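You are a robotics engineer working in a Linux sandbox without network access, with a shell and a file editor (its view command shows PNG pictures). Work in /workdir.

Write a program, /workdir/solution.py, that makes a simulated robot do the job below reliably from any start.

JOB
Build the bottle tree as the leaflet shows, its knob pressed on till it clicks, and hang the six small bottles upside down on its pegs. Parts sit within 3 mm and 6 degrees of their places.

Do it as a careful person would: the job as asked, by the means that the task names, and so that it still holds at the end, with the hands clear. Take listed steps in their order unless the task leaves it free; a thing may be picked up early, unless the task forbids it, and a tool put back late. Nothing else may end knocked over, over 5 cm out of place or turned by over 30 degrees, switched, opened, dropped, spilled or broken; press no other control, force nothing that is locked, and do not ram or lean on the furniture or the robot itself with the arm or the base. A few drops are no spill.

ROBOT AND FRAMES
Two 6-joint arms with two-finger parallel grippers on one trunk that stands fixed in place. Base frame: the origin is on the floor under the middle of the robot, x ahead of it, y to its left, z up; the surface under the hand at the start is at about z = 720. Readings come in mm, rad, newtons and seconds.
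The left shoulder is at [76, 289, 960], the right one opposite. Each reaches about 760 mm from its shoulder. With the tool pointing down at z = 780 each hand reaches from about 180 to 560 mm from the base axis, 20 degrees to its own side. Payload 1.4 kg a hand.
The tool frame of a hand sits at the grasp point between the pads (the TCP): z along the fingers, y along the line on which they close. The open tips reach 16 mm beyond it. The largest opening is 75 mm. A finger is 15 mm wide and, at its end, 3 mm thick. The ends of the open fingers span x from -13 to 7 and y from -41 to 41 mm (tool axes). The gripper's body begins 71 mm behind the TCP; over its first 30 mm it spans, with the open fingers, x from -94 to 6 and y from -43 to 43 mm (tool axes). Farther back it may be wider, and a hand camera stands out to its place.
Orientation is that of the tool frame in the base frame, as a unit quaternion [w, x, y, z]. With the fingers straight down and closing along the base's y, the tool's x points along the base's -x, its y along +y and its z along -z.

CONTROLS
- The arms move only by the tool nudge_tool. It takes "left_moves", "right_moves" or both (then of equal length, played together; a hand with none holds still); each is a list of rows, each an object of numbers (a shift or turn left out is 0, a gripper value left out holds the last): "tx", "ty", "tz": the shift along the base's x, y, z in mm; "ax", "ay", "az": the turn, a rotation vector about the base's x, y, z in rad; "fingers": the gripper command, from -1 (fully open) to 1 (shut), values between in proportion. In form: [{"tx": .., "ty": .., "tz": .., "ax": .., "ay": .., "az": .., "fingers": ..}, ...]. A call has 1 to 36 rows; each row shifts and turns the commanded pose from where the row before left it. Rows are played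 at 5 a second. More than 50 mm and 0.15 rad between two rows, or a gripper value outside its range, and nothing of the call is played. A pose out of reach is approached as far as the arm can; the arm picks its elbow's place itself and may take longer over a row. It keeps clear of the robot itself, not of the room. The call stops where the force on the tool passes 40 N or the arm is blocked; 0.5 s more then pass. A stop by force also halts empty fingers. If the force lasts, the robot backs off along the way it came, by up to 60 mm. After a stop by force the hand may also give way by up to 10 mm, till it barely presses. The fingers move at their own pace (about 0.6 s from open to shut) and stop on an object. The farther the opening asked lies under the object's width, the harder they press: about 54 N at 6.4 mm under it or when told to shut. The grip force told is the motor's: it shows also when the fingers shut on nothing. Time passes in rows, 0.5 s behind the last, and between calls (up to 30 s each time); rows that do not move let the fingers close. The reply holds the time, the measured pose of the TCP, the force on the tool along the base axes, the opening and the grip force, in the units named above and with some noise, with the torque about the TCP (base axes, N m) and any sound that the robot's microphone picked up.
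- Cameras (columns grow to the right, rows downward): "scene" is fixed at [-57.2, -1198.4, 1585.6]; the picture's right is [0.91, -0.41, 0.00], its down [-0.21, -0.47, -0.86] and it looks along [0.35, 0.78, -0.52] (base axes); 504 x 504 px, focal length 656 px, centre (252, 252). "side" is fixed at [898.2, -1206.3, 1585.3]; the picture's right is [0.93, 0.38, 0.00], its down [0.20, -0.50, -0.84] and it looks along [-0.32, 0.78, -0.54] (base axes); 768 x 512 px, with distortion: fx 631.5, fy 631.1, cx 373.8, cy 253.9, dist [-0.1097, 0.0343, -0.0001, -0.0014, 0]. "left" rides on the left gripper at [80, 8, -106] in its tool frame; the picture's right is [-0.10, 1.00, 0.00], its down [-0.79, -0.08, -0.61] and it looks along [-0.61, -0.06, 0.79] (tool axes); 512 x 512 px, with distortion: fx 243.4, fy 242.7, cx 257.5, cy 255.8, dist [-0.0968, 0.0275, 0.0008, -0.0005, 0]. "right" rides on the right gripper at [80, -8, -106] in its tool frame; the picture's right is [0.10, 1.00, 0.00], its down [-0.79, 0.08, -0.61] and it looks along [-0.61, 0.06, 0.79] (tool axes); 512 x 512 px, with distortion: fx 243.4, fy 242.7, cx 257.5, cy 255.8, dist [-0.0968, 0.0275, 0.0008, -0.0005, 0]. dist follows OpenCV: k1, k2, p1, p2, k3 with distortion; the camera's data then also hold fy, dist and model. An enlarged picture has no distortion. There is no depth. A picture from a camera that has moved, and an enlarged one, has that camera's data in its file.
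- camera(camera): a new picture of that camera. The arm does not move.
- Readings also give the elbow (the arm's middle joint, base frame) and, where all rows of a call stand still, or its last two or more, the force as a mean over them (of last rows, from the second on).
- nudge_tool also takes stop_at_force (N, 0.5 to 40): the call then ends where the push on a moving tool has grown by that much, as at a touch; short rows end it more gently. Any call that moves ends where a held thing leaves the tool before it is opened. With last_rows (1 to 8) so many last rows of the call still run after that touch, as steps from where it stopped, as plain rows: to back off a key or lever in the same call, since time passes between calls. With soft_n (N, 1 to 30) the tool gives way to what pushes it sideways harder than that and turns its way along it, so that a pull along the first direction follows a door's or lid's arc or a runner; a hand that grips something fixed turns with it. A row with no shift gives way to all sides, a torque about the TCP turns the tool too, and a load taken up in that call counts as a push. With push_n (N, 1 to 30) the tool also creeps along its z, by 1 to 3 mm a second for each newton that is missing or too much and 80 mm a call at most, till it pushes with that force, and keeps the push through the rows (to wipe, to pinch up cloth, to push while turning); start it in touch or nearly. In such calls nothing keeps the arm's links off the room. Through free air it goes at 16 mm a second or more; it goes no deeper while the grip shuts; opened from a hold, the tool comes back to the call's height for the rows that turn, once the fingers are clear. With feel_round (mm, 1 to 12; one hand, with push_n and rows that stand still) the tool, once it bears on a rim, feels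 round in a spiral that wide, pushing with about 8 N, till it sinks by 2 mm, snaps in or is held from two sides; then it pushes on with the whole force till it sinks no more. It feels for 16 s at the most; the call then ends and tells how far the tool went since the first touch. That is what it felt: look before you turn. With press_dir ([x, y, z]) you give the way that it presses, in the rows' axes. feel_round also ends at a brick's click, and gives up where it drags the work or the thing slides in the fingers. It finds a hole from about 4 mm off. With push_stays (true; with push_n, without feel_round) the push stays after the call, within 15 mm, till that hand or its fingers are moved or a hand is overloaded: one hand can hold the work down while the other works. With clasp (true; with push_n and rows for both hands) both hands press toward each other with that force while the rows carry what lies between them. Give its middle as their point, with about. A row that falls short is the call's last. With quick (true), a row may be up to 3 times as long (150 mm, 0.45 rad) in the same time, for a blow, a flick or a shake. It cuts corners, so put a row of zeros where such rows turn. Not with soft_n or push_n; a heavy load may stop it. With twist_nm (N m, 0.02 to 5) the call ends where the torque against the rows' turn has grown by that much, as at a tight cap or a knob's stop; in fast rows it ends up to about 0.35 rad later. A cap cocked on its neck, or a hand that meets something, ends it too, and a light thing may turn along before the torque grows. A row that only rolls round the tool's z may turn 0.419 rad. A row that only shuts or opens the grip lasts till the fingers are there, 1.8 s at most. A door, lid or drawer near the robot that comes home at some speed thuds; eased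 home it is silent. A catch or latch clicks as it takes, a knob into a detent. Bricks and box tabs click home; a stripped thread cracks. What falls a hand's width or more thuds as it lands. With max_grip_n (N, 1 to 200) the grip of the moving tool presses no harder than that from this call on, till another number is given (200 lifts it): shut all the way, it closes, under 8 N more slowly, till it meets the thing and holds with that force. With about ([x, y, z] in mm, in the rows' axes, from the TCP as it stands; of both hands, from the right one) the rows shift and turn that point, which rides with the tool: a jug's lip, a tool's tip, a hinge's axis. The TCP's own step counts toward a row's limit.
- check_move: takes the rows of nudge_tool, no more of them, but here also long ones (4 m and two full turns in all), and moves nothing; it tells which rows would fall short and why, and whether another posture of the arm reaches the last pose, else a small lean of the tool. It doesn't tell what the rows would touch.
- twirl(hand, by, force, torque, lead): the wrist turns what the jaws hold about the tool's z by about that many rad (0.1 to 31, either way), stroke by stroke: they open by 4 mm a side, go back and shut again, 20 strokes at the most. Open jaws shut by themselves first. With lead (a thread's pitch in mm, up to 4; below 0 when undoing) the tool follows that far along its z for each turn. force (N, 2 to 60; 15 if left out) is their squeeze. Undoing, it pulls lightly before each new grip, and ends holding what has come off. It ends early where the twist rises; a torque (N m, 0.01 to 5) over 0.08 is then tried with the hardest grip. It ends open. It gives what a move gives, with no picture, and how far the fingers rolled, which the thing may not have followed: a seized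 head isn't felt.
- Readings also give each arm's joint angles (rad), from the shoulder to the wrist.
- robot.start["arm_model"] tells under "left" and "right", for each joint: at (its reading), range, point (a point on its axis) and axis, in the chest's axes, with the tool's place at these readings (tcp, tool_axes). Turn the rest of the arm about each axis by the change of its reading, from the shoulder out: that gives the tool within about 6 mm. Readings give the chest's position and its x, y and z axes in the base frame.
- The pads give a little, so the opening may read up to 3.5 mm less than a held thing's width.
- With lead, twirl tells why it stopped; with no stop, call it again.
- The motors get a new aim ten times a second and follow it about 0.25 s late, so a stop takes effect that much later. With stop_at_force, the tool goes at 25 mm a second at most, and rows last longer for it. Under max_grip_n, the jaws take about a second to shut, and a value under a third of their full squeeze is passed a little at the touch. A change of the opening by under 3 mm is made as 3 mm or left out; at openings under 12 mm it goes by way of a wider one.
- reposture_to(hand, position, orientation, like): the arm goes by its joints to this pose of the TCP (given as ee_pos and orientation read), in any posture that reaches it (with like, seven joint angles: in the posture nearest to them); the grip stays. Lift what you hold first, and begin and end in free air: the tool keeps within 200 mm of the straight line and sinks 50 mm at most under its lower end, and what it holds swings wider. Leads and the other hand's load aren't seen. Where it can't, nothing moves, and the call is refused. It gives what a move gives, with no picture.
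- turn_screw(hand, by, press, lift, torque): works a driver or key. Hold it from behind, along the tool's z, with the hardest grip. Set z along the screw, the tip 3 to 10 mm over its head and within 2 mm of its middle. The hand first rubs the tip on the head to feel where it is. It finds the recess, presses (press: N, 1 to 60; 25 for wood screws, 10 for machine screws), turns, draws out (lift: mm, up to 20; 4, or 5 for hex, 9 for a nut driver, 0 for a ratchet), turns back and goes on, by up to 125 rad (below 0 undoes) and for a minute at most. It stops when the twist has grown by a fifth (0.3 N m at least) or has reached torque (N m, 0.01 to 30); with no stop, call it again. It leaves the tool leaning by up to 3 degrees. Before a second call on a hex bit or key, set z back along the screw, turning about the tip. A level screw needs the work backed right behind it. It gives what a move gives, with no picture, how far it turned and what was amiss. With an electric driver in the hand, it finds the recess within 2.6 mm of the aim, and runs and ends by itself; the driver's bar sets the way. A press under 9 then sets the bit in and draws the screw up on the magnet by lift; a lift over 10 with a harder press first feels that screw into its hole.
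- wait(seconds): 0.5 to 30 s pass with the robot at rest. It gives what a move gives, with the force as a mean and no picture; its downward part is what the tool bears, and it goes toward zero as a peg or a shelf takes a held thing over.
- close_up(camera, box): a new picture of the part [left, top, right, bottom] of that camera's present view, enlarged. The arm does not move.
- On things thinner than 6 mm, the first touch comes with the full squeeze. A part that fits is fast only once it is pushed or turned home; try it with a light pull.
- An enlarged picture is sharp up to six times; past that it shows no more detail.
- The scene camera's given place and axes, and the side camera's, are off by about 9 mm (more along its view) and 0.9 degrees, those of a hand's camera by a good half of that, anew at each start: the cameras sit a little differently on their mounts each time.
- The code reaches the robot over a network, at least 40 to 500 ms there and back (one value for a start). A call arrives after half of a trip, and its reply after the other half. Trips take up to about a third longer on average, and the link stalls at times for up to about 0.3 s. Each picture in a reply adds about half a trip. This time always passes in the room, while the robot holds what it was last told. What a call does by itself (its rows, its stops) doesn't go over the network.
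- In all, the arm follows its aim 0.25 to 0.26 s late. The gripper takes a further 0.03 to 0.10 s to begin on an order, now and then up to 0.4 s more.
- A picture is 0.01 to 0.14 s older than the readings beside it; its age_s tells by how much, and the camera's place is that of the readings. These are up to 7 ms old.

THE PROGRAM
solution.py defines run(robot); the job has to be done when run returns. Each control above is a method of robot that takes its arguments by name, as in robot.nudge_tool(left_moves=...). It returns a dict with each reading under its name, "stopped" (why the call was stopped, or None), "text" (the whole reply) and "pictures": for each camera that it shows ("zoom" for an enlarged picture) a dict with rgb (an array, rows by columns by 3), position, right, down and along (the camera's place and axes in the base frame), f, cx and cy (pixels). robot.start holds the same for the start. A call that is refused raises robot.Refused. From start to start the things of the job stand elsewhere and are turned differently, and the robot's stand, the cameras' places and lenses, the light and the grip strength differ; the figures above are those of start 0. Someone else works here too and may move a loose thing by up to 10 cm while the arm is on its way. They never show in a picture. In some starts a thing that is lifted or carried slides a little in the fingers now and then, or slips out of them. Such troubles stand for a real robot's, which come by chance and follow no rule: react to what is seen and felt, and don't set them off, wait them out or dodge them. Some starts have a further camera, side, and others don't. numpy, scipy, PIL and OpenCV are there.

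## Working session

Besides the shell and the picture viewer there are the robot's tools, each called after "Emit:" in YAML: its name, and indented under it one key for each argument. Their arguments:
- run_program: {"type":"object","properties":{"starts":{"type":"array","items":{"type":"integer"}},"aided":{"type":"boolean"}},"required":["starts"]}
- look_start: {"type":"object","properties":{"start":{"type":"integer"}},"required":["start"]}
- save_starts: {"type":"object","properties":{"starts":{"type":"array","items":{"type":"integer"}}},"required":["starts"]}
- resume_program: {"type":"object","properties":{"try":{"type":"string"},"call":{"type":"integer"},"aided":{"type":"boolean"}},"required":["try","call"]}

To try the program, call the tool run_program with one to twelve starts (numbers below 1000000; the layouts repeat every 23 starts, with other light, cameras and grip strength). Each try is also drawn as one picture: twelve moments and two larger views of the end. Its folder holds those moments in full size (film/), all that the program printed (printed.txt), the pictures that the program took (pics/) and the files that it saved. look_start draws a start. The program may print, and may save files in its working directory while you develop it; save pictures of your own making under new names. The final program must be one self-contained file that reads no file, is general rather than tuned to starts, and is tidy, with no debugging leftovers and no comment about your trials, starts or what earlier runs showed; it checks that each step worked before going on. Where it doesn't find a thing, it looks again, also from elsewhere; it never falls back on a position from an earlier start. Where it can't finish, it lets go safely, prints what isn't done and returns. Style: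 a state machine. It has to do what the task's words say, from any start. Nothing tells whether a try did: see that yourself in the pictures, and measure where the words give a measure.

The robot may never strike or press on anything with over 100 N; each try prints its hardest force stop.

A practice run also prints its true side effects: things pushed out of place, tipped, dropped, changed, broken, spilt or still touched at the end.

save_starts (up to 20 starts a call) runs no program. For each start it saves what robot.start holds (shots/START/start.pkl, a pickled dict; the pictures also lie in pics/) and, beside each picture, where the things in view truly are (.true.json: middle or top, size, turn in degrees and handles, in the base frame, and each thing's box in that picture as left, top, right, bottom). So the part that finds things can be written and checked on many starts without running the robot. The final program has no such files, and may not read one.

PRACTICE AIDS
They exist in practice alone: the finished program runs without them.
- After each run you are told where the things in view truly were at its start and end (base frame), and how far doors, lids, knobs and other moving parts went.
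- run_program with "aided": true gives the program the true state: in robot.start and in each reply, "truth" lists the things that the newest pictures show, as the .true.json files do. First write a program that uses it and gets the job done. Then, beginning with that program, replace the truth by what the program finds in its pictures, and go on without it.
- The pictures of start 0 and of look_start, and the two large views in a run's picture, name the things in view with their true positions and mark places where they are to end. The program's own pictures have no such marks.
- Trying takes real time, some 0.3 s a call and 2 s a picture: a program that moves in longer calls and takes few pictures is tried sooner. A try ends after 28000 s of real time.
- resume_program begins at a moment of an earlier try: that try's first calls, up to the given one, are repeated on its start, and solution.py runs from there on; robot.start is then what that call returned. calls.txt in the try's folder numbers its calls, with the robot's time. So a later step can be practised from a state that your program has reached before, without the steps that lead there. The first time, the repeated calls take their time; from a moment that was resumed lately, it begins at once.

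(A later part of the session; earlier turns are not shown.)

```bash
cd /workdir && cat src/3_belief.py src/4_vision.py src/5_eyes.py
```

```text
# --------------------------------------------------------------------------------------- belief

@dataclass(frozen=True)
class Posture:
    """An arm as read: joint angles, the way each joint last went, opening in mm and load in kg."""
    q: np.ndarray
    sense: np.ndarray
    opening: float
    load: float = 0.0


@dataclass(eq=False)
class Body:
    """A thing or a camera. Its pose is local to its parent: the room (None), a hand or a body."""
    shape: Shape
    local: np.ndarray
    parent: object
    slot: slice
    known: bool = False


JOINT_OFFSET = [0.04] * 6
JOINT_SAG = [1e-5, 0.003, 0.003, 0.005, 0.004, 0.004]
JOINT_LASH = [0.002, 0.0007, 0.0007, 0.0007, 0.0015, 0.0015]
JOINT_SLACK = np.array([0.0015, 0.0015, 0.0015, 0.002, 0.0025, 0.0025])


class Belief:
    """Kalman filter over the errors of the joints and the poses of all bodies.

    A joint's error is an offset, a sag under its torque, a backlash and a slack that is
    forgotten as the arm moves on. A body's error is a small step in its own frame.
    """

    def __init__(self, postures):
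        self.cov = np.zeros((0, 0))
        self.bodies = []
        self.errors = {hand: np.zeros(24) for hand in SIDE}
        self.slots = {hand: self.grow(spread(JOINT_OFFSET, JOINT_SAG, JOINT_LASH, JOINT_SLACK))
                      for hand in SIDE}
        self.postures = dict(postures)
        self.terms, self.joints, self.tools = {}, {}, {}
        self.visit(postures)

    def grow(self, cov):
        first = len(self.cov)
        self.cov = block_diag(self.cov, cov) if first else cov
        return slice(first, len(self.cov))

    def add(self, shape, local, cov, parent=None):
        self.bodies.append(Body(shape, local, parent, self.grow(cov)))
        return self.bodies[-1]

    def things(self, *shapes):
        return [body for body in self.bodies if body.known and (not shapes or body.shape in shapes)]

    @staticmethod
    def error_terms(hand, posture):
        torques = gravity_torques(hand, posture.q, posture.load)
        return np.hstack([np.eye(6), np.diag(torques), np.diag(posture.sense), np.eye(6)])

    def visit(self, postures):
        """The arms now stand like this."""
        for hand, posture in postures.items():
            moved = np.abs(posture.q - self.postures[hand].q)
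            self.forget_slack(hand, np.exp(-moved / 0.3 - moved.max() / 1.0))
            self.terms[hand] = self.error_terms(hand, posture)
        self.postures = dict(postures)
        self.correct(np.zeros(len(self.cov)))

    def forget_slack(self, hand, kept, size=1.0):
        slack = np.arange(self.slots[hand].stop - 6, self.slots[hand].stop)
        self.errors[hand][18:] *= kept
        self.cov[slack] *= kept[:, None]
        self.cov[:, slack] *= kept
        self.cov[slack, slack] += (1 - kept ** 2) * (size * JOINT_SLACK) ** 2

    def correct(self, change):
        for hand in SIDE:
            self.errors[hand] += change[self.slots[hand]]
            self.joints[hand] = self.postures[hand].q + self.terms[hand] @ self.errors[hand]
            self.tools[hand] = tool_pose(hand, self.joints[hand])
        if self.bodies and change.any():
            steps = pose_of_step(np.array([change[body.slot] for body in self.bodies]))
            for body, step in zip(self.bodies, steps):
                body.local = body.local @ step

    def pose(self, node):
        if isinstance(node, Body):
            return self.pose(node.parent) @ node.local
        return self.tools[node] if node else HERE

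    def motion(self, node):
        """How the errors move a node, as small steps in the base frame."""
        if isinstance(node, Body):
            motion = self.motion(node.parent)
            motion[:, node.slot] = adjoint(self.pose(node))
            return motion
        motion = np.zeros((6, len(self.cov)))
        if node:
            motion[:, self.slots[node]] = joint_steps(node, self.joints[node]) @ self.terms[node]
        return motion

    def relation(self, frame, node):
        """The pose of a node in the frame of another, and how the errors change it."""
        T = self.pose(node)
        return inverse(self.pose(frame)) @ T, adjoint(inverse(T)) @ (self.motion(node) - self.motion(frame))

    def doubt(self, frame, node):
        effect = self.relation(frame, node)[1]
        return effect @ self.cov @ effect.T

    def fuse(self, frame, node, T, information, pull=np.zeros(6)):
        """Takes in a measure of node in frame, whose cost is a parabola in the step from T."""
        total = np.zeros(len(self.cov))
        for _ in range(3):
            now, effect = self.relation(frame, node)
            shared = self.cov @ effect.T
            gain = shared @ np.linalg.inv(np.eye(6) + information @ effect @ shared)
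            change = gain @ (pull - information @ (step_of_pose(inverse(T) @ now) - effect @ total))
            self.correct(change - total)
            total = change
        self.cov -= gain @ information @ shared.T
        self.cov = (self.cov + self.cov.T) / 2

    def loosen(self, body, cov):
        self.cov[body.slot, body.slot] += cov

    def attach(self, body, parent):
        """The body stays where it is and moves with a new parent from now on."""
        body.local, effect = self.relation(parent, body)
        body.parent = parent
        self.cov[body.slot] = effect @ self.cov
        self.cov[:, body.slot] = self.cov @ effect.T

    def put(self, body, parent, local, cov):
        """Forgets where the body was."""
        body.parent, body.local, body.known = parent, local, True
        self.cov[body.slot] = 0
        self.cov[:, body.slot] = 0
        self.loosen(body, cov)

    def rides_on(self, body, node):
        return body is node or body.parent == node or (isinstance(body.parent, Body)
                                                       and self.rides_on(body.parent, node))
# --------------------------------------------------------------------------------------- vision

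def picture_pose(picture):
    axes = np.column_stack([picture['right'], picture['down'], picture['along']])
    return pose(Rotation.from_matrix(axes).as_matrix(), picture['position'])


def sample(image, pixels):
    pixels = pixels.astype(np.float32)
    return cv2.remap(image, pixels[..., 0], pixels[..., 1], cv2.INTER_LINEAR,
                     borderMode=cv2.BORDER_REPLICATE)


class View:
    """One picture, with its colours taken relative to the grey of the table."""

    def __init__(self, camera, picture, postures, grey=None):
        self.camera, self.postures = camera, postures
        self.focal = np.array([picture['f'], picture.get('fy', picture['f'])], float)
        self.centre = np.array([picture['cx'], picture['cy']], float) - 0.5
        self.lens = np.zeros(5) if picture.get('dist') is None else np.array(picture['dist'], float)
        self.rgb = np.asarray(picture['rgb'])[..., :3]
        self.size = np.array(self.rgb.shape[1::-1])
        self.grey = self.table_grey(picture_pose(picture)) if grey is None else grey
        self.cache = {}

    def table_grey(self, T):
        table = np.mgrid[320:700:8, -450:450:8, TABLE:TABLE + 1].reshape(3, -1).T
        table = carry(inverse(T), table)
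        colours = sample(self.rgb, self.pixels(table[self.shows(table)])[None])[0].astype(float)
        colours = colours[colours.min(1) > 0.7 * colours.max(1)]
        return np.median(colours[colours.sum(1) > 0.6 * np.percentile(colours.sum(1), 80)], 0)

    def pixels(self, points):
        depth = np.maximum(points[..., 2], 1e-3)
        x, y = points[..., 0] / depth, points[..., 1] / depth
        k1, k2, p1, p2, k3 = self.lens
        r = x * x + y * y
        scale = 1 + r * (k1 + r * (k2 + r * k3)) + 2 * p1 * y + 2 * p2 * x
        return np.stack([x * scale + p2 * r, y * scale + p1 * r], -1) * self.focal + self.centre

    def rays(self, pixels):
        flat = cv2.undistortPoints(((pixels - self.centre) / self.focal)[:, None], np.eye(3), self.lens)
        return np.c_[flat[:, 0], np.ones(len(flat))]

    def shows(self, points):
        pixels = self.pixels(points)
        return ((points[..., 2] > 20) & (norm(points[..., :2]) < 1.9 * points[..., 2])
                & ((pixels > 3) & (pixels < self.size - 4)).all(-1))

    def layers(self, colour):
        """The smoothed picture, with a fourth layer that tells how much a pixel has that colour."""
        if colour not in self.cache:
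            image = cv2.GaussianBlur(self.rgb / self.grey.astype(np.float32), (0, 0), 0.7)
            red, green, blue = cv2.split(image)
            total = red + green + blue + 0.2
            redness = (red - np.maximum(green, blue)) / total
            if colour == 'red':
                share = ramp(redness, 0.12, 0.32)
            elif colour == 'green':
                share = ramp((green - np.maximum(red, blue)) / total, 0.01, 0.09)
            elif colour == 'brown':
                share = ramp((red - blue) / total, 0.04, 0.12) * ramp(redness, 0.28, 0.18)
            elif colour == 'white':
                share = ramp(np.minimum(green, blue), 0.7, 1.4)
            else:
                share = ramp(total, 2.6, 1.2)
            self.cache[colour] = np.dstack([image, share]).astype(np.float32)
        return self.cache[colour]

    def directions(self, colour, blur):
        """At a coarse scale: the way edges run, and the way the colour grows."""
        if (colour, blur) not in self.cache:
            image = cv2.GaussianBlur(self.layers(colour), (0, 0), blur)
            dx, dy = [cv2.Sobel(image, cv2.CV_32F, *order, scale=blur / 8) for order in ((1, 0), (0, 1))]
            xx, yy, xy = [np.einsum('ijk,ijk->ij', a[..., :3], b[..., :3]) for a, b in ((dx, dx), (dy, dy), (dx, dy))]
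            weight = 1 / (xx + yy + 0.03 ** 2)
            self.cache[colour, blur] = np.dstack([(xx - yy) * weight, 2 * xy * weight,
                                                  2.5 * dx[..., 3], 2.5 * dy[..., 3]])
        return self.cache[colour, blur]


def hidden(points, blockers):
    """Which points, given in the camera's frame, lie behind one of the (shape, pose) pairs."""
    result = np.zeros(len(points), bool)
    for shape, T in blockers:
        back = inverse(T)
        result |= shape.hides(back[:3, 3], carry(back, points))
    return result


class Outline:
    """The visible lines of a shape that stands at T in the camera's frame, as points in the picture."""

    def __init__(self, view, shape, T, blockers):
        self.view, self.shape = view, shape
        eye, focal = inverse(T)[:3, 3], view.focal[0]
        spacing = np.clip(focal * shape.radius / norm(shape.middle - eye) / 18, 1.2, 3.5)
        points, tangents, normals, rim = shape.outline(eye, spacing / focal)
        keep = view.shows(carry(T, points))
        keep[keep] = ~shape.hides(eye, (points + 0.3 * normals)[keep])
        self.possible = keep.sum()
        points, tangents, normals, rim = points[keep], tangents[keep], normals[keep], rim[keep]
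        seen = carry(T, points)
        out = unit(np.cross(tangents, points - eye))
        out = (out * np.where((out * normals).sum(1) < 0, -1, 1)[:, None]) @ T[:3, :3].T
        margin = out * (3 * seen[:, 2:] / focal + 0.5)
        keep = ~hidden(np.vstack([seen + margin, seen - margin]), blockers).reshape(2, -1).any(0)
        alike = [(other, place) for other, place in blockers if getattr(other, 'colour', '') == shape.colour]
        self.plain = (rim & ~hidden(3 * (seen + 0.6 * margin), alike + [(shape, T)]))[keep]
        points, tangents, seen, out = points[keep], tangents[keep], seen[keep], out[keep]
        self.count = len(points)
        self.pixels = view.pixels(seen)
        self.scale = focal / norm(seen)
        rates = np.stack([view.pixels(seen + 0.01 * axis) - self.pixels for axis in np.eye(3)], -1) / 0.01
        self.along = unit((rates @ (tangents @ T[:3, :3].T)[..., None])[..., 0])
        self.out = self.along[:, ::-1] * (1, -1)
        self.out *= np.sign(np.einsum('ij,ijk,ik->i', self.out, rates, out))[:, None]
        rates = rates @ T[:3, :3]
        self.rates = np.concatenate([rates, np.cross(points[:, None], rates)], -1)
        self.outward_rates = np.einsum('ij,ijk->ik', self.out, self.rates)

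    def doubt(self, cov):
        """How far off the lines may be, in pixels."""
        return np.sqrt(((self.outward_rates @ cov) * self.outward_rates).sum(1).mean())

    def scores(self, steps, blur):
        """How well the lines would lie on edges after each of the steps."""
        some = slice(None, None, max(self.count // 110, 1))
        (x, y), plain = self.out[some].T, self.plain[some]
        wanted = np.stack([x * x - y * y, 2 * x * y, -x * plain, -y * plain], 1)
        pixels = self.pixels[some] + (self.rates[some] @ steps.T).transpose(2, 0, 1)
        found = sample(self.view.directions(self.shape.colour, blur), pixels)
        return found.reshape(len(steps), -1) @ wanted.ravel() / len(wanted)

    def edges(self, reach):
        """For each point: how far outward the best edge lies, its contrast, and the colour inside."""
        offsets = np.arange(-reach - 1, reach + 1.1, 0.5)
        lines = self.pixels[:, None] + offsets[:, None] * self.out[:, None]
        layers = self.view.layers(self.shape.colour)
        before, at, after = [sample(layers, lines + side * self.along[:, None]) for side in (-1.5, 0, 1.5)]
        profile = (before + at + after) / 3
        slope = profile[:, 2:] - profile[:, :-2]
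        steep = norm(slope[..., :3])
        crossing = norm((after - before)[:, 2:-2, :3]) / 3
        contrast = (steep[:, 1:-1] - crossing).clip(0) / (0.4 + norm(profile[:, 2:-2, :3]))
        peak = (steep[:, 1:-1] > steep[:, :-2]) & (steep[:, 1:-1] >= steep[:, 2:])
        favour = 1 + np.clip(-6 * slope[:, 1:-1, 3], -0.7, 1.0) * self.plain[:, None]
        merit = peak * np.sqrt(contrast) * favour * np.exp(-(offsets[2:-2] / reach) ** 2)
        rows, best = np.arange(self.count), merit.argmax(1)
        a, b, c = [steep[rows, best + k] for k in range(3)]
        offset = offsets[best + 2] + 0.25 * (a - c) / np.minimum(a - 2 * b + c, -1e-9) * peak[rows, best]
        return offset, contrast[rows, best] * peak[rows, best], profile[:, 1, 3]


@dataclass
class Match:
    """A shape fitted to one picture: its pose, the cost around it, and how well it fits."""
    T: np.ndarray
    information: np.ndarray
    pull: np.ndarray
    quality: float
    colour: float
    weight: float
    surprise: float


FEWEST_POINTS = 14
DRAWS = np.random.default_rng(0).standard_normal((1500, 6))


def search_widely(view, shape, T, cov, blockers):
    """A step from T that puts the outline near its edges, by rounds of ever closer trials."""
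    values, vectors = np.linalg.eigh(cov)
    root = vectors * np.sqrt(values.clip(0))
    draws, width = np.zeros((1, 6)), 1.3
    outline = Outline(view, shape, T, blockers)
    while outline.count >= FEWEST_POINTS and width * outline.doubt(cov) > 1.3:
        blur = min(0.3 * width * outline.doubt(cov), 0.12 * shape.radius * outline.scale.mean())
        best = draws[0]
        draws = np.vstack([draws, np.resize(draws, DRAWS.shape) + width * DRAWS])
        scores = outline.scores((draws - best) @ root.T, 2 ** int(np.clip(np.log2(blur) + 0.5, 0, 3)))
        draws = draws[np.argsort(0.004 * (draws ** 2).sum(1) - scores)[:12]]
        outline = Outline(view, shape, T @ pose_of_step(root @ draws[0]), blockers)
        width *= 0.45
    return root @ draws[0]


def match(view, shape, T, cov, blockers):
    """Fits a shape expected at T, give or take cov; None if too little of it is in view."""
    step = np.r_[search_widely(view, shape, T, cov, blockers), 0]
    prior = block_diag(cov, 0.3 ** 2)
    for reach in (5, 3, 2.5):
        start, fitted = step, T @ pose_of_step(step[:6])
        outline = Outline(view, shape, fitted, blockers)
        if outline.count < FEWEST_POINTS:
            return None
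        offset, contrast, colour = outline.edges(reach)
        rates = np.c_[outline.outward_rates, outline.plain]
        offset = offset - rates[:, 6] * start[6]
        noise = np.hypot(0.45, 0.12 * outline.scale)
        trust = ramp(contrast, 0.012, 0.07) / noise ** 2 * min(1, 60 / outline.count)
        for _ in range(4):
            miss = offset - rates @ (step - start)
            weights = trust / (1 + (miss / (0.8 * reach * noise)) ** 2) ** 2
            information, pull = (rates.T * weights) @ rates, rates.T @ (weights * offset)
            force = np.linalg.solve(np.eye(7) + information @ prior, pull + information @ start)
            step = prior @ force
    good = ramp(contrast, 0.012, 0.03) * ramp(np.abs(offset - rates @ (step - start)) / noise, 3.0, 1.5)
    share = np.where(outline.plain, 1.0, 0.25)
    to_middle = adjoint(pose(fitted[:3, :3].T, shape.middle))
    depth = norm(carry(fitted, shape.middle))
    across = np.hypot(0.12, 0.2 * depth / view.focal[0])
    model = block_diag(to_middle @ spread(across, across, 0.003 * depth, [0.003] * 3) @ to_middle.T, prior[6, 6])
    soften = np.linalg.inv(np.eye(7) + information @ model)
    return Match(fitted, (soften @ information)[:6, :6], (soften @ (pull + information[:, 6] * start[6]))[:6],
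                 good @ share / share.sum(), colour @ outline.plain / max(outline.plain.sum(), 1),
                 share.sum(), float(force[:6] @ step[:6]))


GRID = 4.0
GRID_X, GRID_Y = np.arange(170, 900, GRID), np.arange(-760, 760, GRID)


def scan(evidence, shape, rest):
    """Likely poses on the table of a shape that rests so, best first.

    evidence: for each view its pose and a mask of the pixels that nothing known accounts for.
    """
    solids = carry_solids(rest, shape.solids)
    reach = int((shape.radius + norm(carry(rest, shape.middle)[:2]) + 20) / GRID)
    around = np.mgrid[-reach:reach + 1, -reach:reach + 1].transpose(1, 2, 0) * GRID
    upright = abs(rest[2, 2]) > 0.99
    yaws = np.arange(0, (shape.period if upright else 2 * np.pi) or 0.01, 12 * DEG)
    top = (solids[:, 2] + np.abs(solids[:, 5]) * solids[:, 8]
           + norm(solids[:, 3:5]) * (solids[:, 6] + solids[:, 7])).max()
    levels = int(np.clip(top / 14, 2, 7))
    sums = np.zeros((len(yaws), 2, len(GRID_X), len(GRID_Y), 2), np.float32)
    sizes = np.zeros((len(yaws), 2))
    for height in (np.arange(levels) + 0.5) * top / levels:
        plane = np.stack(np.broadcast_arrays(GRID_X[:, None], GRID_Y, TABLE + height), -1)
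        votes = np.zeros(plane.shape[:2] + (2,), np.float32)
        for view, T, free in evidence:
            seen = carry(inverse(T), plane).astype(np.float32)
            layers = np.dstack([view.layers(shape.colour)[..., 3] * free, free])
            votes += sample(layers, view.pixels(seen)) * view.shows(seen)[..., None]
        cut = np.dstack([around, np.full(around.shape[:2], height)])
        for k, yaw in enumerate(yaws):
            gap = distances(carry(spin(2, -yaw), cut), solids)
            for side, kernel in enumerate([gap < 0, (gap > 7) & (gap < 18)]):
                sums[k, side] += cv2.filter2D(votes, -1, kernel.astype(np.float32), borderType=cv2.BORDER_CONSTANT)
                sizes[k, side] += kernel.sum()
    seen = sums[..., 1] / sizes[..., None, None]
    shares = sums[..., 0] / (sums[..., 1] + 1)
    scores = (shares[:, 0] - shares[:, 1]) * seen.min(1) / (seen.min(1) + 0.6)
    best = scores.max(0).astype(np.float32)
    peaks = np.argwhere((best == cv2.dilate(best, np.ones((7, 7)))) & (best > 0.04))
    return [(best[i, j], shift(GRID_X[i], GRID_Y[j], TABLE) @ spin(2, yaws[scores[:, i, j].argmax()]) @ rest)
            for i, j in sorted(peaks, key=lambda peak: -best[tuple(peak)])]
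HAND_CAMERA_DOUBT = spread(2.5, 2.5, 6.5, 0.007, 0.007, 0.005)
FIXED_CAMERA_DOUBT = spread(5, 5, 12, 0.012, 0.012, 0.01)
GOOD_FIT, POOR_FIT = 0.7, 0.45


def table_doubt(shape, T, across, yaw):
    """Doubt about a thing that rests on the table at T, in its own frame."""
    upright = T[2, 2] > 0.99
    give = (0.2, 0.001) if upright else (2.0, 0.04)
    to_body = adjoint(pose(T[:3, :3].T, shape.middle * (0, 0, 1)))
    turn = yaw if shape.period or not upright else 0.001
    return to_body @ spread(across, across, give[0], give[1], give[1], turn) @ to_body.T


class Eyes:
    """Takes pictures and keeps the belief in line with them."""

    def __init__(self, robot, postures):
        self.robot, self.postures = robot, postures
        self.belief = Belief(postures())
        self.cameras, self.mounts, self.wide = {}, {}, {}
        for name, picture in robot.start['pictures'].items():
            if name in SIDE:
                self.mounts[name] = inverse(read_pose(name, robot.start)) @ picture_pose(picture)
                self.cameras[name] = self.belief.add(None, self.mounts[name], HAND_CAMERA_DOUBT, name)
            else:
                self.cameras[name] = self.belief.add(None, picture_pose(picture), FIXED_CAMERA_DOUBT)
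            self.wide[name] = View(name, picture, postures())
        self.fixed = [name for name in self.cameras if name not in SIDE]

    def view_of(self, name, picture):
        postures = self.postures()
        if name in SIDE:
            q = joints_for(name, picture_pose(picture) @ inverse(self.mounts[name]))[0]
            postures[name] = replace(postures[name], q=q)
        return View(name, picture, postures, self.wide[name].grey)

    def picture(self, name):
        return self.view_of(name, self.robot.camera(camera=name)['pictures'][name])

    def close_up(self, name, points, margin):
        """An enlarged picture of the points and so many mm around them; None if they are not in view."""
        wide = self.wide[name]
        self.belief.visit(self.postures())
        seen = carry(inverse(self.belief.pose(self.cameras[name])), np.atleast_2d(points))
        seen = seen[wide.shows(seen)]
        if not len(seen):
            return None
        pixels = wide.pixels(seen)
        half = np.ptp(pixels, axis=0).max() / 2 + margin * wide.focal[0] / norm(seen).min()
        half = np.clip(half, wide.size[1] / 12, wide.size[1] / 2 - 2)
        middle = np.clip((pixels.min(0) + pixels.max(0)) / 2, half + 1, wide.size - half - 1)
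        box = [int(edge) for edge in np.r_[middle - half, middle + half]]
        return self.view_of(name, self.robot.close_up(camera=name, box=box)['pictures']['zoom'])

    def blockers(self, view, without=None):
        belief = self.belief
        found = [(body.shape, belief.pose(body)) for body in belief.things() if body is not without]
        for hand, tool in belief.tools.items():
            half = view.postures[hand].opening / 2
            found += [(FINGERS[side], tool @ shift(y=side * half)) for side in (-1, 1)] + [(PALM, tool)]
            camera = PALM_BALLS[PALM_BALLS[:, 0] > (200 if hand == view.camera else 0)]
            found.append((Balls(arm_balls(hand, belief.joints[hand], camera)), HERE))
        back = inverse(belief.pose(self.cameras[view.camera]))
        return [(shape, back @ T) for shape, T in found]

    def match_body(self, view, body, extra=0):
        self.belief.visit(view.postures)
        camera = self.cameras[view.camera]
        return match(view, body.shape, self.belief.relation(camera, body)[0],
                     self.belief.doubt(camera, body) + extra, self.blockers(view, body))

    def take_in(self, view, body, fit):
        self.belief.fuse(self.cameras[view.camera], body, fit.T, fit.information, fit.pull)

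    def match_fingers(self, view):
        """The open fingers in a hand's own picture tell how its camera sits."""
        camera = self.cameras[view.camera]
        fit = match(view, OPEN_FINGERS, inverse(camera.local), self.belief.doubt(camera, view.camera), [])
        if fit and fit.quality > GOOD_FIT:
            self.belief.fuse(camera, view.camera, fit.T, fit.information, fit.pull)

    def wander(self, body):
        """How a thing may have moved a little without the robot's knowing."""
        if body.parent is None:
            return table_doubt(body.shape, body.local, 9, 0.08)
        to_middle = adjoint(shift(*body.shape.middle))
        return to_middle @ spread(4, 4, 8, 0.07, 0.07, 0.07 if body.shape.period else 0.001) @ to_middle.T

    def observe(self, view, bodies, restless=()):
        """Corrects the belief by a picture; tells for each body that is in view whether it was there.

        A restless body that does not fit where it is believed to be is sought around that place.
        """
        result = {}
        for body in bodies if view else ():
            fit = self.match_body(view, body)
            if fit is None:
                continue
            if body in restless and (fit.quality < 0.85 or fit.surprise > 16):
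                moved = self.match_body(view, body, self.wander(body))
                if moved and moved.quality > POOR_FIT + 0.15 and (
                        moved.quality - fit.quality + 0.006 * (fit.surprise - moved.surprise) > 0.12):
                    self.belief.loosen(body, self.wander(body))
                    fit = moved
            if fit.quality > POOR_FIT and fit.surprise < 45:
                self.take_in(view, body, fit)
            result[body] = fit
        return result

    def unexplained(self, view):
        """The view's pose, and a mask of its pixels that show neither the robot nor a known thing."""
        self.belief.visit(view.postures)
        columns, rows = view.size // 4
        pixels = (np.mgrid[:rows, :columns].reshape(2, -1).T[:, ::-1] + 0.5) * view.size / (columns, rows) - 0.5
        free = ~hidden(5000 * view.rays(pixels), self.blockers(view)).reshape(rows, columns)
        free = cv2.resize(free.astype(np.float32), tuple(int(side) for side in view.size))
        return view, self.belief.pose(self.cameras[view.camera]), cv2.erode(free, np.ones((3, 3)))

    def is_free(self, shape, T):
        others = [carry_solids(self.belief.pose(body), body.shape.solids) for body in self.belief.things()]
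        core = carry(T, shape.solids[:, :3])
        return not others or distances(core, np.vstack(others)).min() > 0.7 * shape.solids[:, 6].min()

    def best_yaw(self, shape, fits):
        """The turn about z that explains the fitted views best."""
        yaws = np.arange(-shape.period / 2, shape.period / 2, 5 * DEG)
        scores = np.zeros(len(yaws))
        for view, fit, blockers in fits:
            outlines = [Outline(view, shape, fit.T @ spin(2, yaw), blockers) for yaw in yaws]
            scores += [line.count and line.scores(np.zeros((1, 6)), 1)[0] * fit.weight for line in outlines]
        return yaws[scores.argmax()]

    def find(self, body, views, rests=(HERE,)):
        """Seeks a thing all over the table, in what the views show besides the known things."""
        shape, body.known = body.shape, False
        evidence = [self.unexplained(view) for view in views]
        places = sorted((place for rest in rests for place in scan(evidence, shape, rest)[:8]),
                        key=lambda place: -place[0])
        for _, T in places[:10]:
            if not self.is_free(shape, T):
                continue
            doubt = table_doubt(shape, T, 12 if shape is FOOT else 5, 0.1)
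            self.belief.put(body, None, T, doubt)
            fits = [(view, fit, self.blockers(view, body)) for view in views
                    if (fit := self.match_body(view, body))]
            weights = np.array([min(fit.weight, 60) for _, fit, _ in fits] + [8])
            quality, colour = weights @ ([(fit.quality, fit.colour) for _, fit, _ in fits] + [(0, 0)]) / weights.sum()
            if quality > 0.55 and colour > 0.4:
                if shape in (FOOT, TIER) and T[2, 2] > 0.99:
                    self.belief.put(body, None, T @ spin(2, self.best_yaw(shape, fits)), doubt)
                for view in views:
                    self.observe(view, [body])
                return True
            body.known = False
        return False
```

```bash
cd /workdir && cat src/6_arms.py src/7_planner.py
```

```text
# ----------------------------------------------------------------------------------------- arms

class Setback(Exception):
    """A step did not go as planned."""


ROW_KEYS = ('tx', 'ty', 'tz', 'ax', 'ay', 'az')
ROW_LIMIT, ROWS_A_CALL = (49.0, 0.148), 36
BRISK, CAREFUL, SLOW = (42.0, 0.125), (18.0, 0.08), (7.0, 0.04)
STIFFNESS = np.array([80.0, 80.0, 80.0, 20.0, 10.0, 10.0])
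FRICTION_LAG = np.array([0.008, 0.030, 0.020, 0.026, 0.017, 0.016])
STEP_SCATTER = np.array([0.0015, 0.004, 0.007, 0.004, 0.002, 0.002])
BACKLASH = 0.0023
JOINT_SETS = (np.arange(64)[:, None] >> np.arange(6)) % 2


def tool_steps(hand, path):
    """Shift and turn of the tool, in the base's axes, between neighbours on a path of joint angles."""
    T = tool_pose(hand, path)
    turns = Rotation.from_matrix(T[1:, :3, :3] @ np.swapaxes(T[:-1, :3, :3], 1, 2)).as_rotvec()
    return np.hstack([np.diff(T[:, :3, 3], axis=0), turns])


def duration(steps, speed):
    return np.maximum(norm(steps[:, :3]) / speed[0], norm(steps[:, 3:]) / speed[1])


def paced(hand, corners, speed):
    """A point for each row along a path through the corners, easing in and out."""
    path = np.vstack([np.linspace(a, b, 12) for a, b in zip(corners, corners[1:])])
    rows = np.maximum(duration(tool_steps(hand, path), speed), np.abs(np.diff(path, axis=0)).max(1) / 0.16)
    along = np.r_[0, np.cumsum(rows + 1e-9)]
    count = np.arange(1, int(along[-1]) + 4)
    pace = np.cumsum(np.minimum(np.minimum(count, count[::-1]) / 2.5, 1))
    return np.column_stack([np.interp(pace / pace[-1] * along[-1], along, joint) for joint in path.T])


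class Arm:
    """One arm in the joint angles of its readings.

    A joint comes to rest short of its aim, by a droop and by a friction band against its way.
    Both are learned from the moves and added to the aims.
    """

    def __init__(self, arms, hand):
        self.arms, self.hand = arms, hand
        self.q = joints_for(hand, read_pose(hand, arms.reply))[0]
        self.aim, self.aim_known = self.q, False
        self.sense, self.droop, self.band = np.zeros(6), np.zeros(6), FRICTION_LAG.copy()
        self.load = 0.0

    @property
    def opening(self):
        return self.arms.reply[self.hand + '_gripper_width']

    def read(self):
        q = joints_for(self.hand, read_pose(self.hand, self.arms.reply))[0]
        self.sense = np.clip(self.sense + (q - self.q) / BACKLASH, -1, 1)
        self.q = q

    def push_aims(self, q, force, point):
        """What to add to the aims for a force in N at a point."""
        return np.r_[force, np.cross(point, force)] @ joint_steps(self.hand, q) / 1000 / STIFFNESS

    def aims_for(self, q, way):
        lift = self.push_aims(q, 9.81 * self.load * UP, tool_pose(self.hand, q)[:3, 3])
        return q + self.droop + way * self.band + lift

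    def play(self, aims, opening=None, **options):
        """Sends the aims as rows; a stop raises a Setback."""
        rows = []
        for aim in aims:
            count = 1
            while duration(steps := tool_steps(self.hand, np.linspace(self.aim, aim, count + 1)), ROW_LIMIT).max() > 1:
                count += 1
            rows += [dict(zip(ROW_KEYS, map(float, step))) for step in steps]
            self.aim = aim
        if opening is not None:
            rows[0]['fingers'] = float(1 - 2 * opening / OPEN)
        for first in range(0, len(rows), ROWS_A_CALL):
            reply = self.arms.call('nudge_tool', **{self.hand + '_moves': rows[first:first + ROWS_A_CALL]}, **options)
            if reply['stopped']:
                self.aim, self.aim_known = self.aims_for(self.q, 0), False
                raise Setback(f'the {self.hand} arm stopped: {reply["stopped"]}')

    def follow(self, path, opening=None, free=True, extra=0):
        """Moves through the points of a path, one a row; extra is added to their aims."""
        way = np.clip((path[min(2, len(path) - 1)] - self.q) / 0.001, -1, 1)
        aims, start = [self.aims_for(self.q, 0.8 * way)], self.q
        for before, q, more in zip([self.q, *path], path, np.broadcast_to(extra, np.shape(path))):
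            way = np.clip(way + (q - before) / 0.001, -1, 1)
            aims.append(self.aims_for(q, way) + more)
        self.play(aims, opening)
        if np.abs(path - start).max() > 0.05:
            self.sense = np.where(np.abs(way) == 1, way, self.sense)
        if free:
            short = np.clip(path[-1] - self.q, -0.03, 0.03) * (np.abs(way) == 1)
            self.droop += 0.45 * short
            self.band = np.clip(self.band + 0.15 * short * way, 0.3 * FRICTION_LAG, 2.5 * FRICTION_LAG)

    def relax(self):
        """Takes off whatever force the aims put on the work."""
        self.play(np.linspace(self.aim, self.aims_for(self.q, 0), 3)[1:])

    def set_fingers(self, opening):
        self.play([self.aim], opening)
        for _ in range(3):
            before = self.opening
            if abs(before - opening) < 2 or self.arms.reply[self.hand + '_grip_force'] > 15:
                break
            self.play([self.aim])
            if abs(self.opening - before) < 0.5:
                break

    def jump_to(self, q):
        """Goes to q by the robot's own motion, after which the aim is known again."""
        aim = self.aims_for(q, 0)
        T = tool_pose(self.hand, aim)
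        x, y, z, w = map(float, Rotation.from_matrix(T[:3, :3]).as_quat())
        reply = self.arms.call('reposture_to', hand=self.hand, position=T[:3, 3].tolist(), orientation=[w, x, y, z])
        self.aim, self.aim_known = aim, not reply['stopped']


class Arms(dict):
    """Both arms, and the last reply of the robot."""

    def __init__(self, robot):
        super().__init__()
        self.robot, self.reply, self.sounds = robot, robot.start, []
        self.update({hand: Arm(self, hand) for hand in SIDE})

    def call(self, control, **arguments):
        try:
            self.reply = getattr(self.robot, control)(**arguments)
        except self.robot.Refused as refusal:
            raise Setback(f'the robot refused a move: {refusal}') from refusal
        for arm in self.values():
            arm.read()
        return self.reply

    def postures(self):
        return {hand: Posture(arm.q, arm.sense, arm.opening, arm.load) for hand, arm in self.items()}
# -------------------------------------------------------------------------------------- planning

@dataclass(eq=False)
class Hold:
    """A way to hold a part: the tool's pose in the part's frame, but for the part's symmetry."""
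    grasp: np.ndarray
    width: float
    opening: float
    cost: float
    picks: bool = True
    fits: bool = True


def grasp_at(height, lean, ahead=0.0, roll=0.0):
    """The part's axis runs so far ahead of the TCP, lean degrees from the fingers toward the camera."""
    return shift(z=height) @ spin(2, roll * DEG) @ spin(1, -lean * DEG) @ shift(z=-ahead)


@dataclass(eq=False)
class Kind:
    """How a part is handled. tip: its frame that goes ahead, along -z; depth: how far it goes on."""
    shape: Shape
    tip: np.ndarray
    depth: float
    press: float
    mass: float
    holds: list

    @property
    def spins(self):
        return spin(2, np.arange(0, 2 * np.pi - 0.01, self.shape.period or 15 * DEG))


FROM_ABOVE = ((-175, 0), (-160, 0), (-145, 0.3), (-130, 0.8), (-115, 2))
KINDS = {kind.shape: kind for kind in (
    Kind(TIER, HERE, 20, 12, 0.08, [Hold(grasp_at(80, lean, 8, roll), 48, 63, cost)
                                    for lean, cost in FROM_ABOVE for roll in (-10, 0, 10, 50, 60, 70)]),
    Kind(KNOB, HERE, 12, 24, 0.02, [Hold(grasp_at(28, lean, 3), 40, 64, cost) for lean, cost in FROM_ABOVE]),
    Kind(PEG, HERE, SOCKET_DEPTH, 12, 0.02, [Hold(grasp_at(90, lean), 15, 39, cost)
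                                             for lean, cost in ((-150, 0), (-135, 0), (-120, 0.8))]),
    Kind(BOTTLE, shift(z=BOTTLE_LENGTH) @ FLIP, PEG_LENGTH - SOCKET_DEPTH, 3, 0.12,
         [Hold(grasp_at(132, lean), 26, 52, cost, fits=False)
          for lean, cost in ((-150, 0.3), (-135, 0), (-120, 0.3), (-105, 1))]
         + [Hold(grasp_at(32, lean), 53, OPEN, cost, picks=False) for lean, cost in ((30, 0), (45, 0), (60, 0.8))]))}


@dataclass(eq=False)
class Seat:
    """A place on the tree: where the tip of its part ends, in the frame of the owner."""
    kind: Kind
    owner: Body
    frame: np.ndarray
    part: Body = None


@dataclass
class Pick:
    hand: str
    part: Body
    hold: Hold
    grasp: np.ndarray


@dataclass
class Fitting:
    """turn: by how much the tree has to be turned first; frame: the seat's, spun as the tip will be."""
    hand: str
    seat: Seat
    turn: float
    frame: np.ndarray


BACK_OFF, STAND_OFF, LIFT = 70.0, 30.0, 55.0
TRAVEL_MARGIN, LEAST_MARGIN = 28.0, 3.0
MAST = np.array([[10, 0, 1000, 0, 0, 1, 90, 0, 600]], float)
PLATFORM_FRONT, PLATFORM_TOP, LEAFLET_FRONT, LEAFLET_TOP = 135.0, 893.0, 735.0, 1060.0
RESTS = [(300, 330, 1020, -25, 60, 0), (270, 400, 1050, -30, 55, 0), (220, 480, 1090, -35, 55, 0)]
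NOTHING = (np.inf, None)


def stance(hand, x, y, z, yaw, pitch, roll):
    """Joint angles for a pose given for the left hand, in degrees, and mirrored for the right."""
    side = SIDE[hand]
    return joints_for(hand, shift(x, side * y, z) @ spin(2, side * yaw * DEG) @ spin(1, pitch * DEG)
                      @ spin(0, side * roll * DEG) @ pose(TOOL[:3, :3]))[0]


def part_balls(shape):
    """Balls that about fill a part."""
    balls = []
    for x, y, z, *axis, radius, _, half in shape.solids:
        centre, axis = np.array([x, y, z]), np.array(axis)
        size = min(radius, half)
        balls += [(*centre + along * axis, size)
                  for along in np.linspace(size - half, half - size, int(2 * (half - size) / size) + 1)]
        if radius > 10:
            across = unit(np.cross(axis, (0.6, 0.8, 0)))
            balls += [(*centre + end * (half - 3) * axis
                       + (radius - 3) * (np.cos(angle) * across + np.sin(angle) * np.cross(axis, across)), 3)
                      for end in (-1, 1) for angle in np.arange(6) * 60 * DEG]
    return np.array(balls)


def ball_gaps(balls, others):
    return (norm(balls[..., None, :3] - others[..., None, :, :3]) - others[..., None, :, 3]).min(-1)


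def cheapest(costs, clearance_of, tries=250):
    """The total cost and index of the best candidate that keeps clear; narrow gaps cost extra."""
    best = NOTHING
    for flat in np.argsort(costs, axis=None)[:tries]:
        index = np.unravel_index(flat, costs.shape)
        if costs[index] + 0.1 >= best[0]:
            break
        gap = clearance_of(*index)
        if gap > LEAST_MARGIN:
            best = min(best, (costs[index] + 5 * np.exp(-gap / 6), index), key=lambda option: option[0])
    return best


class Planner:
    """Chooses grasps, turns of the tree and ways, in the true joint angles of the belief."""

    def __init__(self, belief, foot):
        self.belief, self.foot = belief, foot
        self.random = np.random.default_rng(0)

    def turned(self, angle):
        """The motion of the tree when it is turned about its column."""
        middle = pose(place=self.belief.pose(self.foot)[:3, 3])
        return middle @ spin(2, angle) @ inverse(middle)

    def solids(self, *without, turn=0.0):
        belief, motion = self.belief, self.turned(turn)
        return np.vstack([MAST] + [
            carry_solids((motion if belief.rides_on(body, self.foot) else HERE) @ belief.pose(body), body.shape.solids)
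            for body in belief.things() if body not in without])

    def rest(self, hand):
        """Where an idle arm waits: clear of all that the tree can sweep, and with a view of it."""
        sweep = np.array([[*carry(self.belief.pose(self.foot), 160 * UP), *UP, 175, 0, 160]])
        for place in RESTS:
            q = stance(hand, *place)
            balls = arm_balls(hand, q, hand_balls(OPEN))
            if (distances(balls[:, :3], sweep) - balls[:, 3]).min() > 45:
                break
        return q

    def resting_balls(self, hand):
        return arm_balls(hand, self.rest(hand), hand_balls(OPEN))

    @staticmethod
    def clearance(hand, q, tool_balls, solids, other_arm, far=LEAFLET_FRONT):
        """The narrowest gap around an arm; far is how far ahead it may reach, short of the leaflet."""
        balls = arm_balls(hand, q, tool_balls)
        x, z = balls[..., 0], balls[..., 2]
        links = balls.shape[-2] - len(tool_balls)
        gaps = np.minimum.reduce([distances(balls[..., :3], solids), z - TABLE,
                                  np.maximum(x - PLATFORM_FRONT, z - PLATFORM_TOP),
                                  np.maximum(far - x, z - LEAFLET_TOP) + TRAVEL_MARGIN,
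                                  ball_gaps(balls, other_arm) - 6]) - balls[..., 3]
        gaps[..., :links] -= 10
        outer = balls[..., links:, :][..., tool_balls[:, 0] > 30, :]
        own = ball_gaps(outer, balls[..., :links - 3, :]) - outer[..., 3] + 15
        return np.minimum(gaps.min(-1), own.min(-1))

    def effort(self, hand, poses):
        """Joint angles for rows of tool poses, and how awkward the worst pose of each row is."""
        q, room = joints_for(hand, poses)
        read = q - self.belief.errors[hand][:6]
        room = np.minimum(room, np.minimum(read - JOINT_LOW, JOINT_HIGH - read).min(-1))
        cost = 5 * np.exp(-room.clip(0) / 0.15) + 0.6 * q[..., 4] ** 2 + 0.15 * q[..., 5] ** 2
        return q, np.where(room > 0.07, cost, np.inf).max(-1)

    def pick(self, hand, parts, hold):
        """The best way for a hand to take one of the parts in this hold."""
        belief, spins = self.belief, KINDS[parts[0].shape].spins
        places = np.array([belief.pose(part) for part in parts])
        grasps = (places[:, None] @ spins @ hold.grasp)[:, :, None]
        q, costs = self.effort(hand, np.concatenate(
            [grasps @ shift(z=-BACK_OFF * np.array([1, 0.5, 0.2, 0])), shift(z=LIFT) @ grasps], 2))
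        costs += hold.cost + norm(places[:, None, :2, 3] - belief.pose(self.foot)[:2, 3]) / 150
        solids, others = self.solids(), [self.solids(part) for part in parts]
        balls, other_arm = hand_balls(hold.opening), self.resting_balls(OTHER[hand])

        def gap(k, s):
            far = max(LEAFLET_FRONT, places[k, 0, 3] + 45)
            return min(self.clearance(hand, q[k, s, :4], balls, solids, other_arm, far).min(),
                       self.clearance(hand, q[k, s, 4], balls, others[k], other_arm, far))

        cost, index = cheapest(costs, gap)
        return (cost, Pick(hand, parts[index[0]], hold, spins[index[1]] @ hold.grasp)) if index else NOTHING

    def fitting(self, hand, seats, grasp, width, turns, part=None):
        """The best way to set a part, held so, on one of the seats, after one of the turns."""
        kind = seats[0].kind
        frames = np.array([seat.frame @ kind.spins for seat in seats])
        tips = self.turned(turns)[:, None, None] @ (np.array([self.belief.pose(seat.owner) for seat in seats])[:, None] @ frames)
        tip_to_tool = inverse(kind.tip) @ grasp
        outs = shift(z=np.array([kind.depth + STAND_OFF, kind.depth, kind.depth / 2, 0, 0]))
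        backs = shift(z=-BACK_OFF * np.array([0, 0, 0, 0, 1]))
        q, costs = self.effort(hand, tips[..., None, :, :] @ (outs @ tip_to_tool @ backs))
        costs += ((turns != 0) * 2.5 + 1.2 * np.abs(turns))[:, None, None]
        balls, other_arm = hand_balls(width + 14), self.resting_balls(OTHER[hand])
        entry, eye = inverse(tip_to_tool)[:3, 3], np.array([80, 0, -106])
        sight = np.c_[eye + np.outer(np.linspace(0.2, 0.75, 8), entry - eye), np.full(8, -4)]
        solids = {}

        def gap(t, k, s):
            if t not in solids:
                solids[t] = self.solids(part, turn=turns[t])
            return min(self.clearance(hand, q[t, k, s], balls, solids[t], other_arm).min(),
                       self.clearance(hand, q[t, k, s, 1], np.vstack([balls, sight]), solids[t], other_arm))

        cost, index = cheapest(costs, gap)
        return (cost, Fitting(hand, seats[index[1]], turns[index[0]], frames[index[1:]])) if index else NOTHING

    def choose(self, parts, seats, turns):
        """The easiest pick and fitting that go together, directly or by a hand-over."""
        kind, options = seats[0].kind, []
        picks = {(hand, hold): self.pick(hand, parts, hold) for hand in SIDE for hold in kind.holds if hold.picks}
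        for hand in SIDE:
            for hold in kind.holds:
                ways = [picks.get((hand, hold), NOTHING)]
                if not hold.picks:
                    ways += [(cost + 3, pick) for (giver, _), (cost, pick) in picks.items() if giver != hand]
                cost, pick = min(ways, key=lambda way: way[0])
                if pick and hold.fits:
                    more, fitting = self.fitting(hand, seats, hold.grasp, hold.width, turns)
                    options.append((cost + more + hold.cost, pick, fitting, hold))
        cost, *plan = min(options, key=lambda option: option[0], default=(np.inf,))
        return plan if cost < np.inf else None

    def turning(self, knob, angle):
        """The grasp on the knob that gets the tree farthest toward a turn, and how far that is."""
        kind, options = KINDS[KNOB], []
        strokes = angle * np.array([1, 0.75, 0.5, 0.34, 0.2])
        turns = strokes[:, None] * np.linspace(0, 1, 6)
        solids = {}
        for hand in SIDE:
            other_arm = self.resting_balls(OTHER[hand])
            for hold in kind.holds:
                grasps = self.turned(turns)[:, None] @ (self.belief.pose(knob) @ kind.spins @ hold.grasp)[:, None]
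                q, costs = self.effort(hand, np.concatenate(
                    [grasps, grasps[:, :, [0, 0, 5, 5]] @ shift(z=-BACK_OFF * np.array([1, 0.5, 0.5, 1]))], 2))
                costs += hold.cost + 5 * (angle / strokes)[:, None] + 0.3 * (hand == 'left')

                def gap(k, s):
                    gaps = []
                    for step, poses in ((0, [0, 6, 7]), (2, [2]), (3, [3]), (5, [5, 8, 9])):
                        if (k, step) not in solids:
                            solids[k, step] = self.solids(turn=turns[k, step])
                        gaps.append(self.clearance(hand, q[k, s, poses], hand_balls(hold.opening), solids[k, step],
                                                   other_arm).min())
                    return min(gaps)

                cost, index = cheapest(costs, gap, 40)
                if index:
                    options.append((cost, Pick(hand, knob, hold, kind.spins[index[1]] @ hold.grasp), strokes[index[0]]))
        return min(options, key=lambda option: option[0])[1:] if options else None

    def meeting(self, part, wanted):
        """Joint angles for the hand that holds the part, and the pick by which the other takes it."""
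        giver, kind, count = part.parent, KINDS[part.shape], 500
        taker, uniform = OTHER[giver], self.random.uniform
        places = (shift(*uniform((340, -250, 880), (540, 250, 1180), (count, 3)).T)
                  @ spin(2, SIDE[giver] * uniform(50, 150, count) * DEG) @ spin(1, uniform(20, 110, count) * DEG)
                  @ shift(*-part.shape.middle))
        held = places[:, None] @ kind.spins
        backs = shift(z=-BACK_OFF * np.array([0, 0.5, 1]))
        given, giving = self.effort(giver, (held @ inverse(part.local))[:, :, None] @ backs)
        taken, taking = self.effort(taker, (held @ wanted.grasp)[:, :, None] @ backs)
        costs = (giving[:, :, None] + taking[:, None] + ((places[:, 2, 3] - TABLE) / 150 - places[:, 2, 2])[:, None, None])
        costs += (costs > costs.min((1, 2), keepdims=True) + 0.02) * 0.5
        solids, open_hand = self.solids(part), hand_balls(wanted.opening)
        loaded = np.vstack([hand_balls(OPEN), carry_balls(part.local, part_balls(part.shape))])

        def gap(k, g, t):
            giving_arm = arm_balls(giver, given[k, g, 0], hand_balls(OPEN))
            taking_arm = arm_balls(taker, taken[k, t, 0], open_hand)
            return min(self.clearance(giver, given[k, g], loaded, solids, self.resting_balls(taker)).min() - 20,
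                       self.clearance(taker, taken[k, t], open_hand, solids, self.resting_balls(giver) + 999).min() - 15,
                       self.clearance(taker, taken[k, t], open_hand, MAST, giving_arm).min(),
                       self.clearance(giver, given[k, g], hand_balls(OPEN), MAST, taking_arm).min())

        cost, index = cheapest(costs, gap)
        if index is None:
            raise Setback('there is no room to pass the part from hand to hand')
        return given[index[0], index[1], 0], Pick(taker, part, wanted, kind.spins[index[2]] @ wanted.grasp)

    def way(self, hand, goal, opening):
        """Corners of a path to the goal that keeps a margin wherever its ends allow one."""
        belief = self.belief
        held = [body for body in belief.things() if body.parent == hand]
        balls = np.vstack([hand_balls(opening)] + [carry_balls(body.local, part_balls(body.shape)) for body in held])
        solids, other = self.solids(*held), OTHER[hand]
        other_arm = arm_balls(other, belief.joints[other], hand_balls(belief.postures[other].opening))
        ends = np.array([belief.joints[hand], goal])
        end_balls = arm_balls(hand, ends, balls)
        far = max(LEAFLET_FRONT, end_balls[..., 0].max() + 10)
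        end_gaps = self.clearance(hand, ends, balls, solids, other_arm, far)
        marks = np.array([(0, 0, 0, 0), (88, 0, -117, 0), (-90, 0, -60, 0)], float)

        def apart(a, b):
            return norm(arm_balls(hand, a, marks)[..., :3] - arm_balls(hand, b, marks)[..., :3]).max(-1)

        def is_clear(q, margin):
            needed = np.minimum(margin, (end_gaps - 2.5 + 0.12 * apart(q[:, None], ends)).min(1))
            return self.clearance(hand, q, balls, solids, other_arm, far) >= needed

        tools = tool_pose(hand, ends)[:, None]
        eased = np.concatenate([shift(z=np.array([50, 110, 190])) @ tools, tools @ shift(z=np.array([-50, -110])),
                                shift(x=np.array([-60, -120]), z=90) @ tools], 1).reshape(-1, 4, 4)
        nodes, blocked = ends, set()
        for margin in TRAVEL_MARGIN * np.array([1, 1, 1, 0.7, 0.5]):
            q, room = joints_for(hand, eased)
            nodes = np.vstack([nodes, q[(room > 0.08) & is_clear(q, margin)]])
            costs = apart(nodes[:, None], nodes) + 60 * norm(nodes[:, None] - nodes) + 25
            passed = set()
            for edge in blocked if margin == TRAVEL_MARGIN else ():
                costs[edge] = costs[edge[::-1]] = np.inf
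            for _ in range(150):
                lengths, previous = dijkstra(costs, indices=1, return_predecessors=True)
                if np.isinf(lengths[0]):
                    break
                route = [0]
                while route[-1] != 1:
                    route.append(previous[route[-1]])
                for edge in zip(route, route[1:]):
                    line = np.linspace(*nodes[list(edge)], int(costs[edge] / 18) + 2)
                    if edge not in passed and not is_clear(line, margin).all():
                        costs[edge] = costs[edge[::-1]] = np.inf
                        blocked.add(edge)
                        break
                    passed.add(edge)
                else:
                    return nodes[route]
            between = ends[0] + self.random.uniform(size=(30, 1)) * (ends[1] - ends[0])
            eased = (shift(*self.random.uniform((-120, -80, 0), (30, 80, 230), (30, 3)).T)
                     @ tool_pose(hand, between + self.random.normal(0, 0.15, (30, 6))))
        raise Setback(f'there is no free way for the {hand} arm')
```

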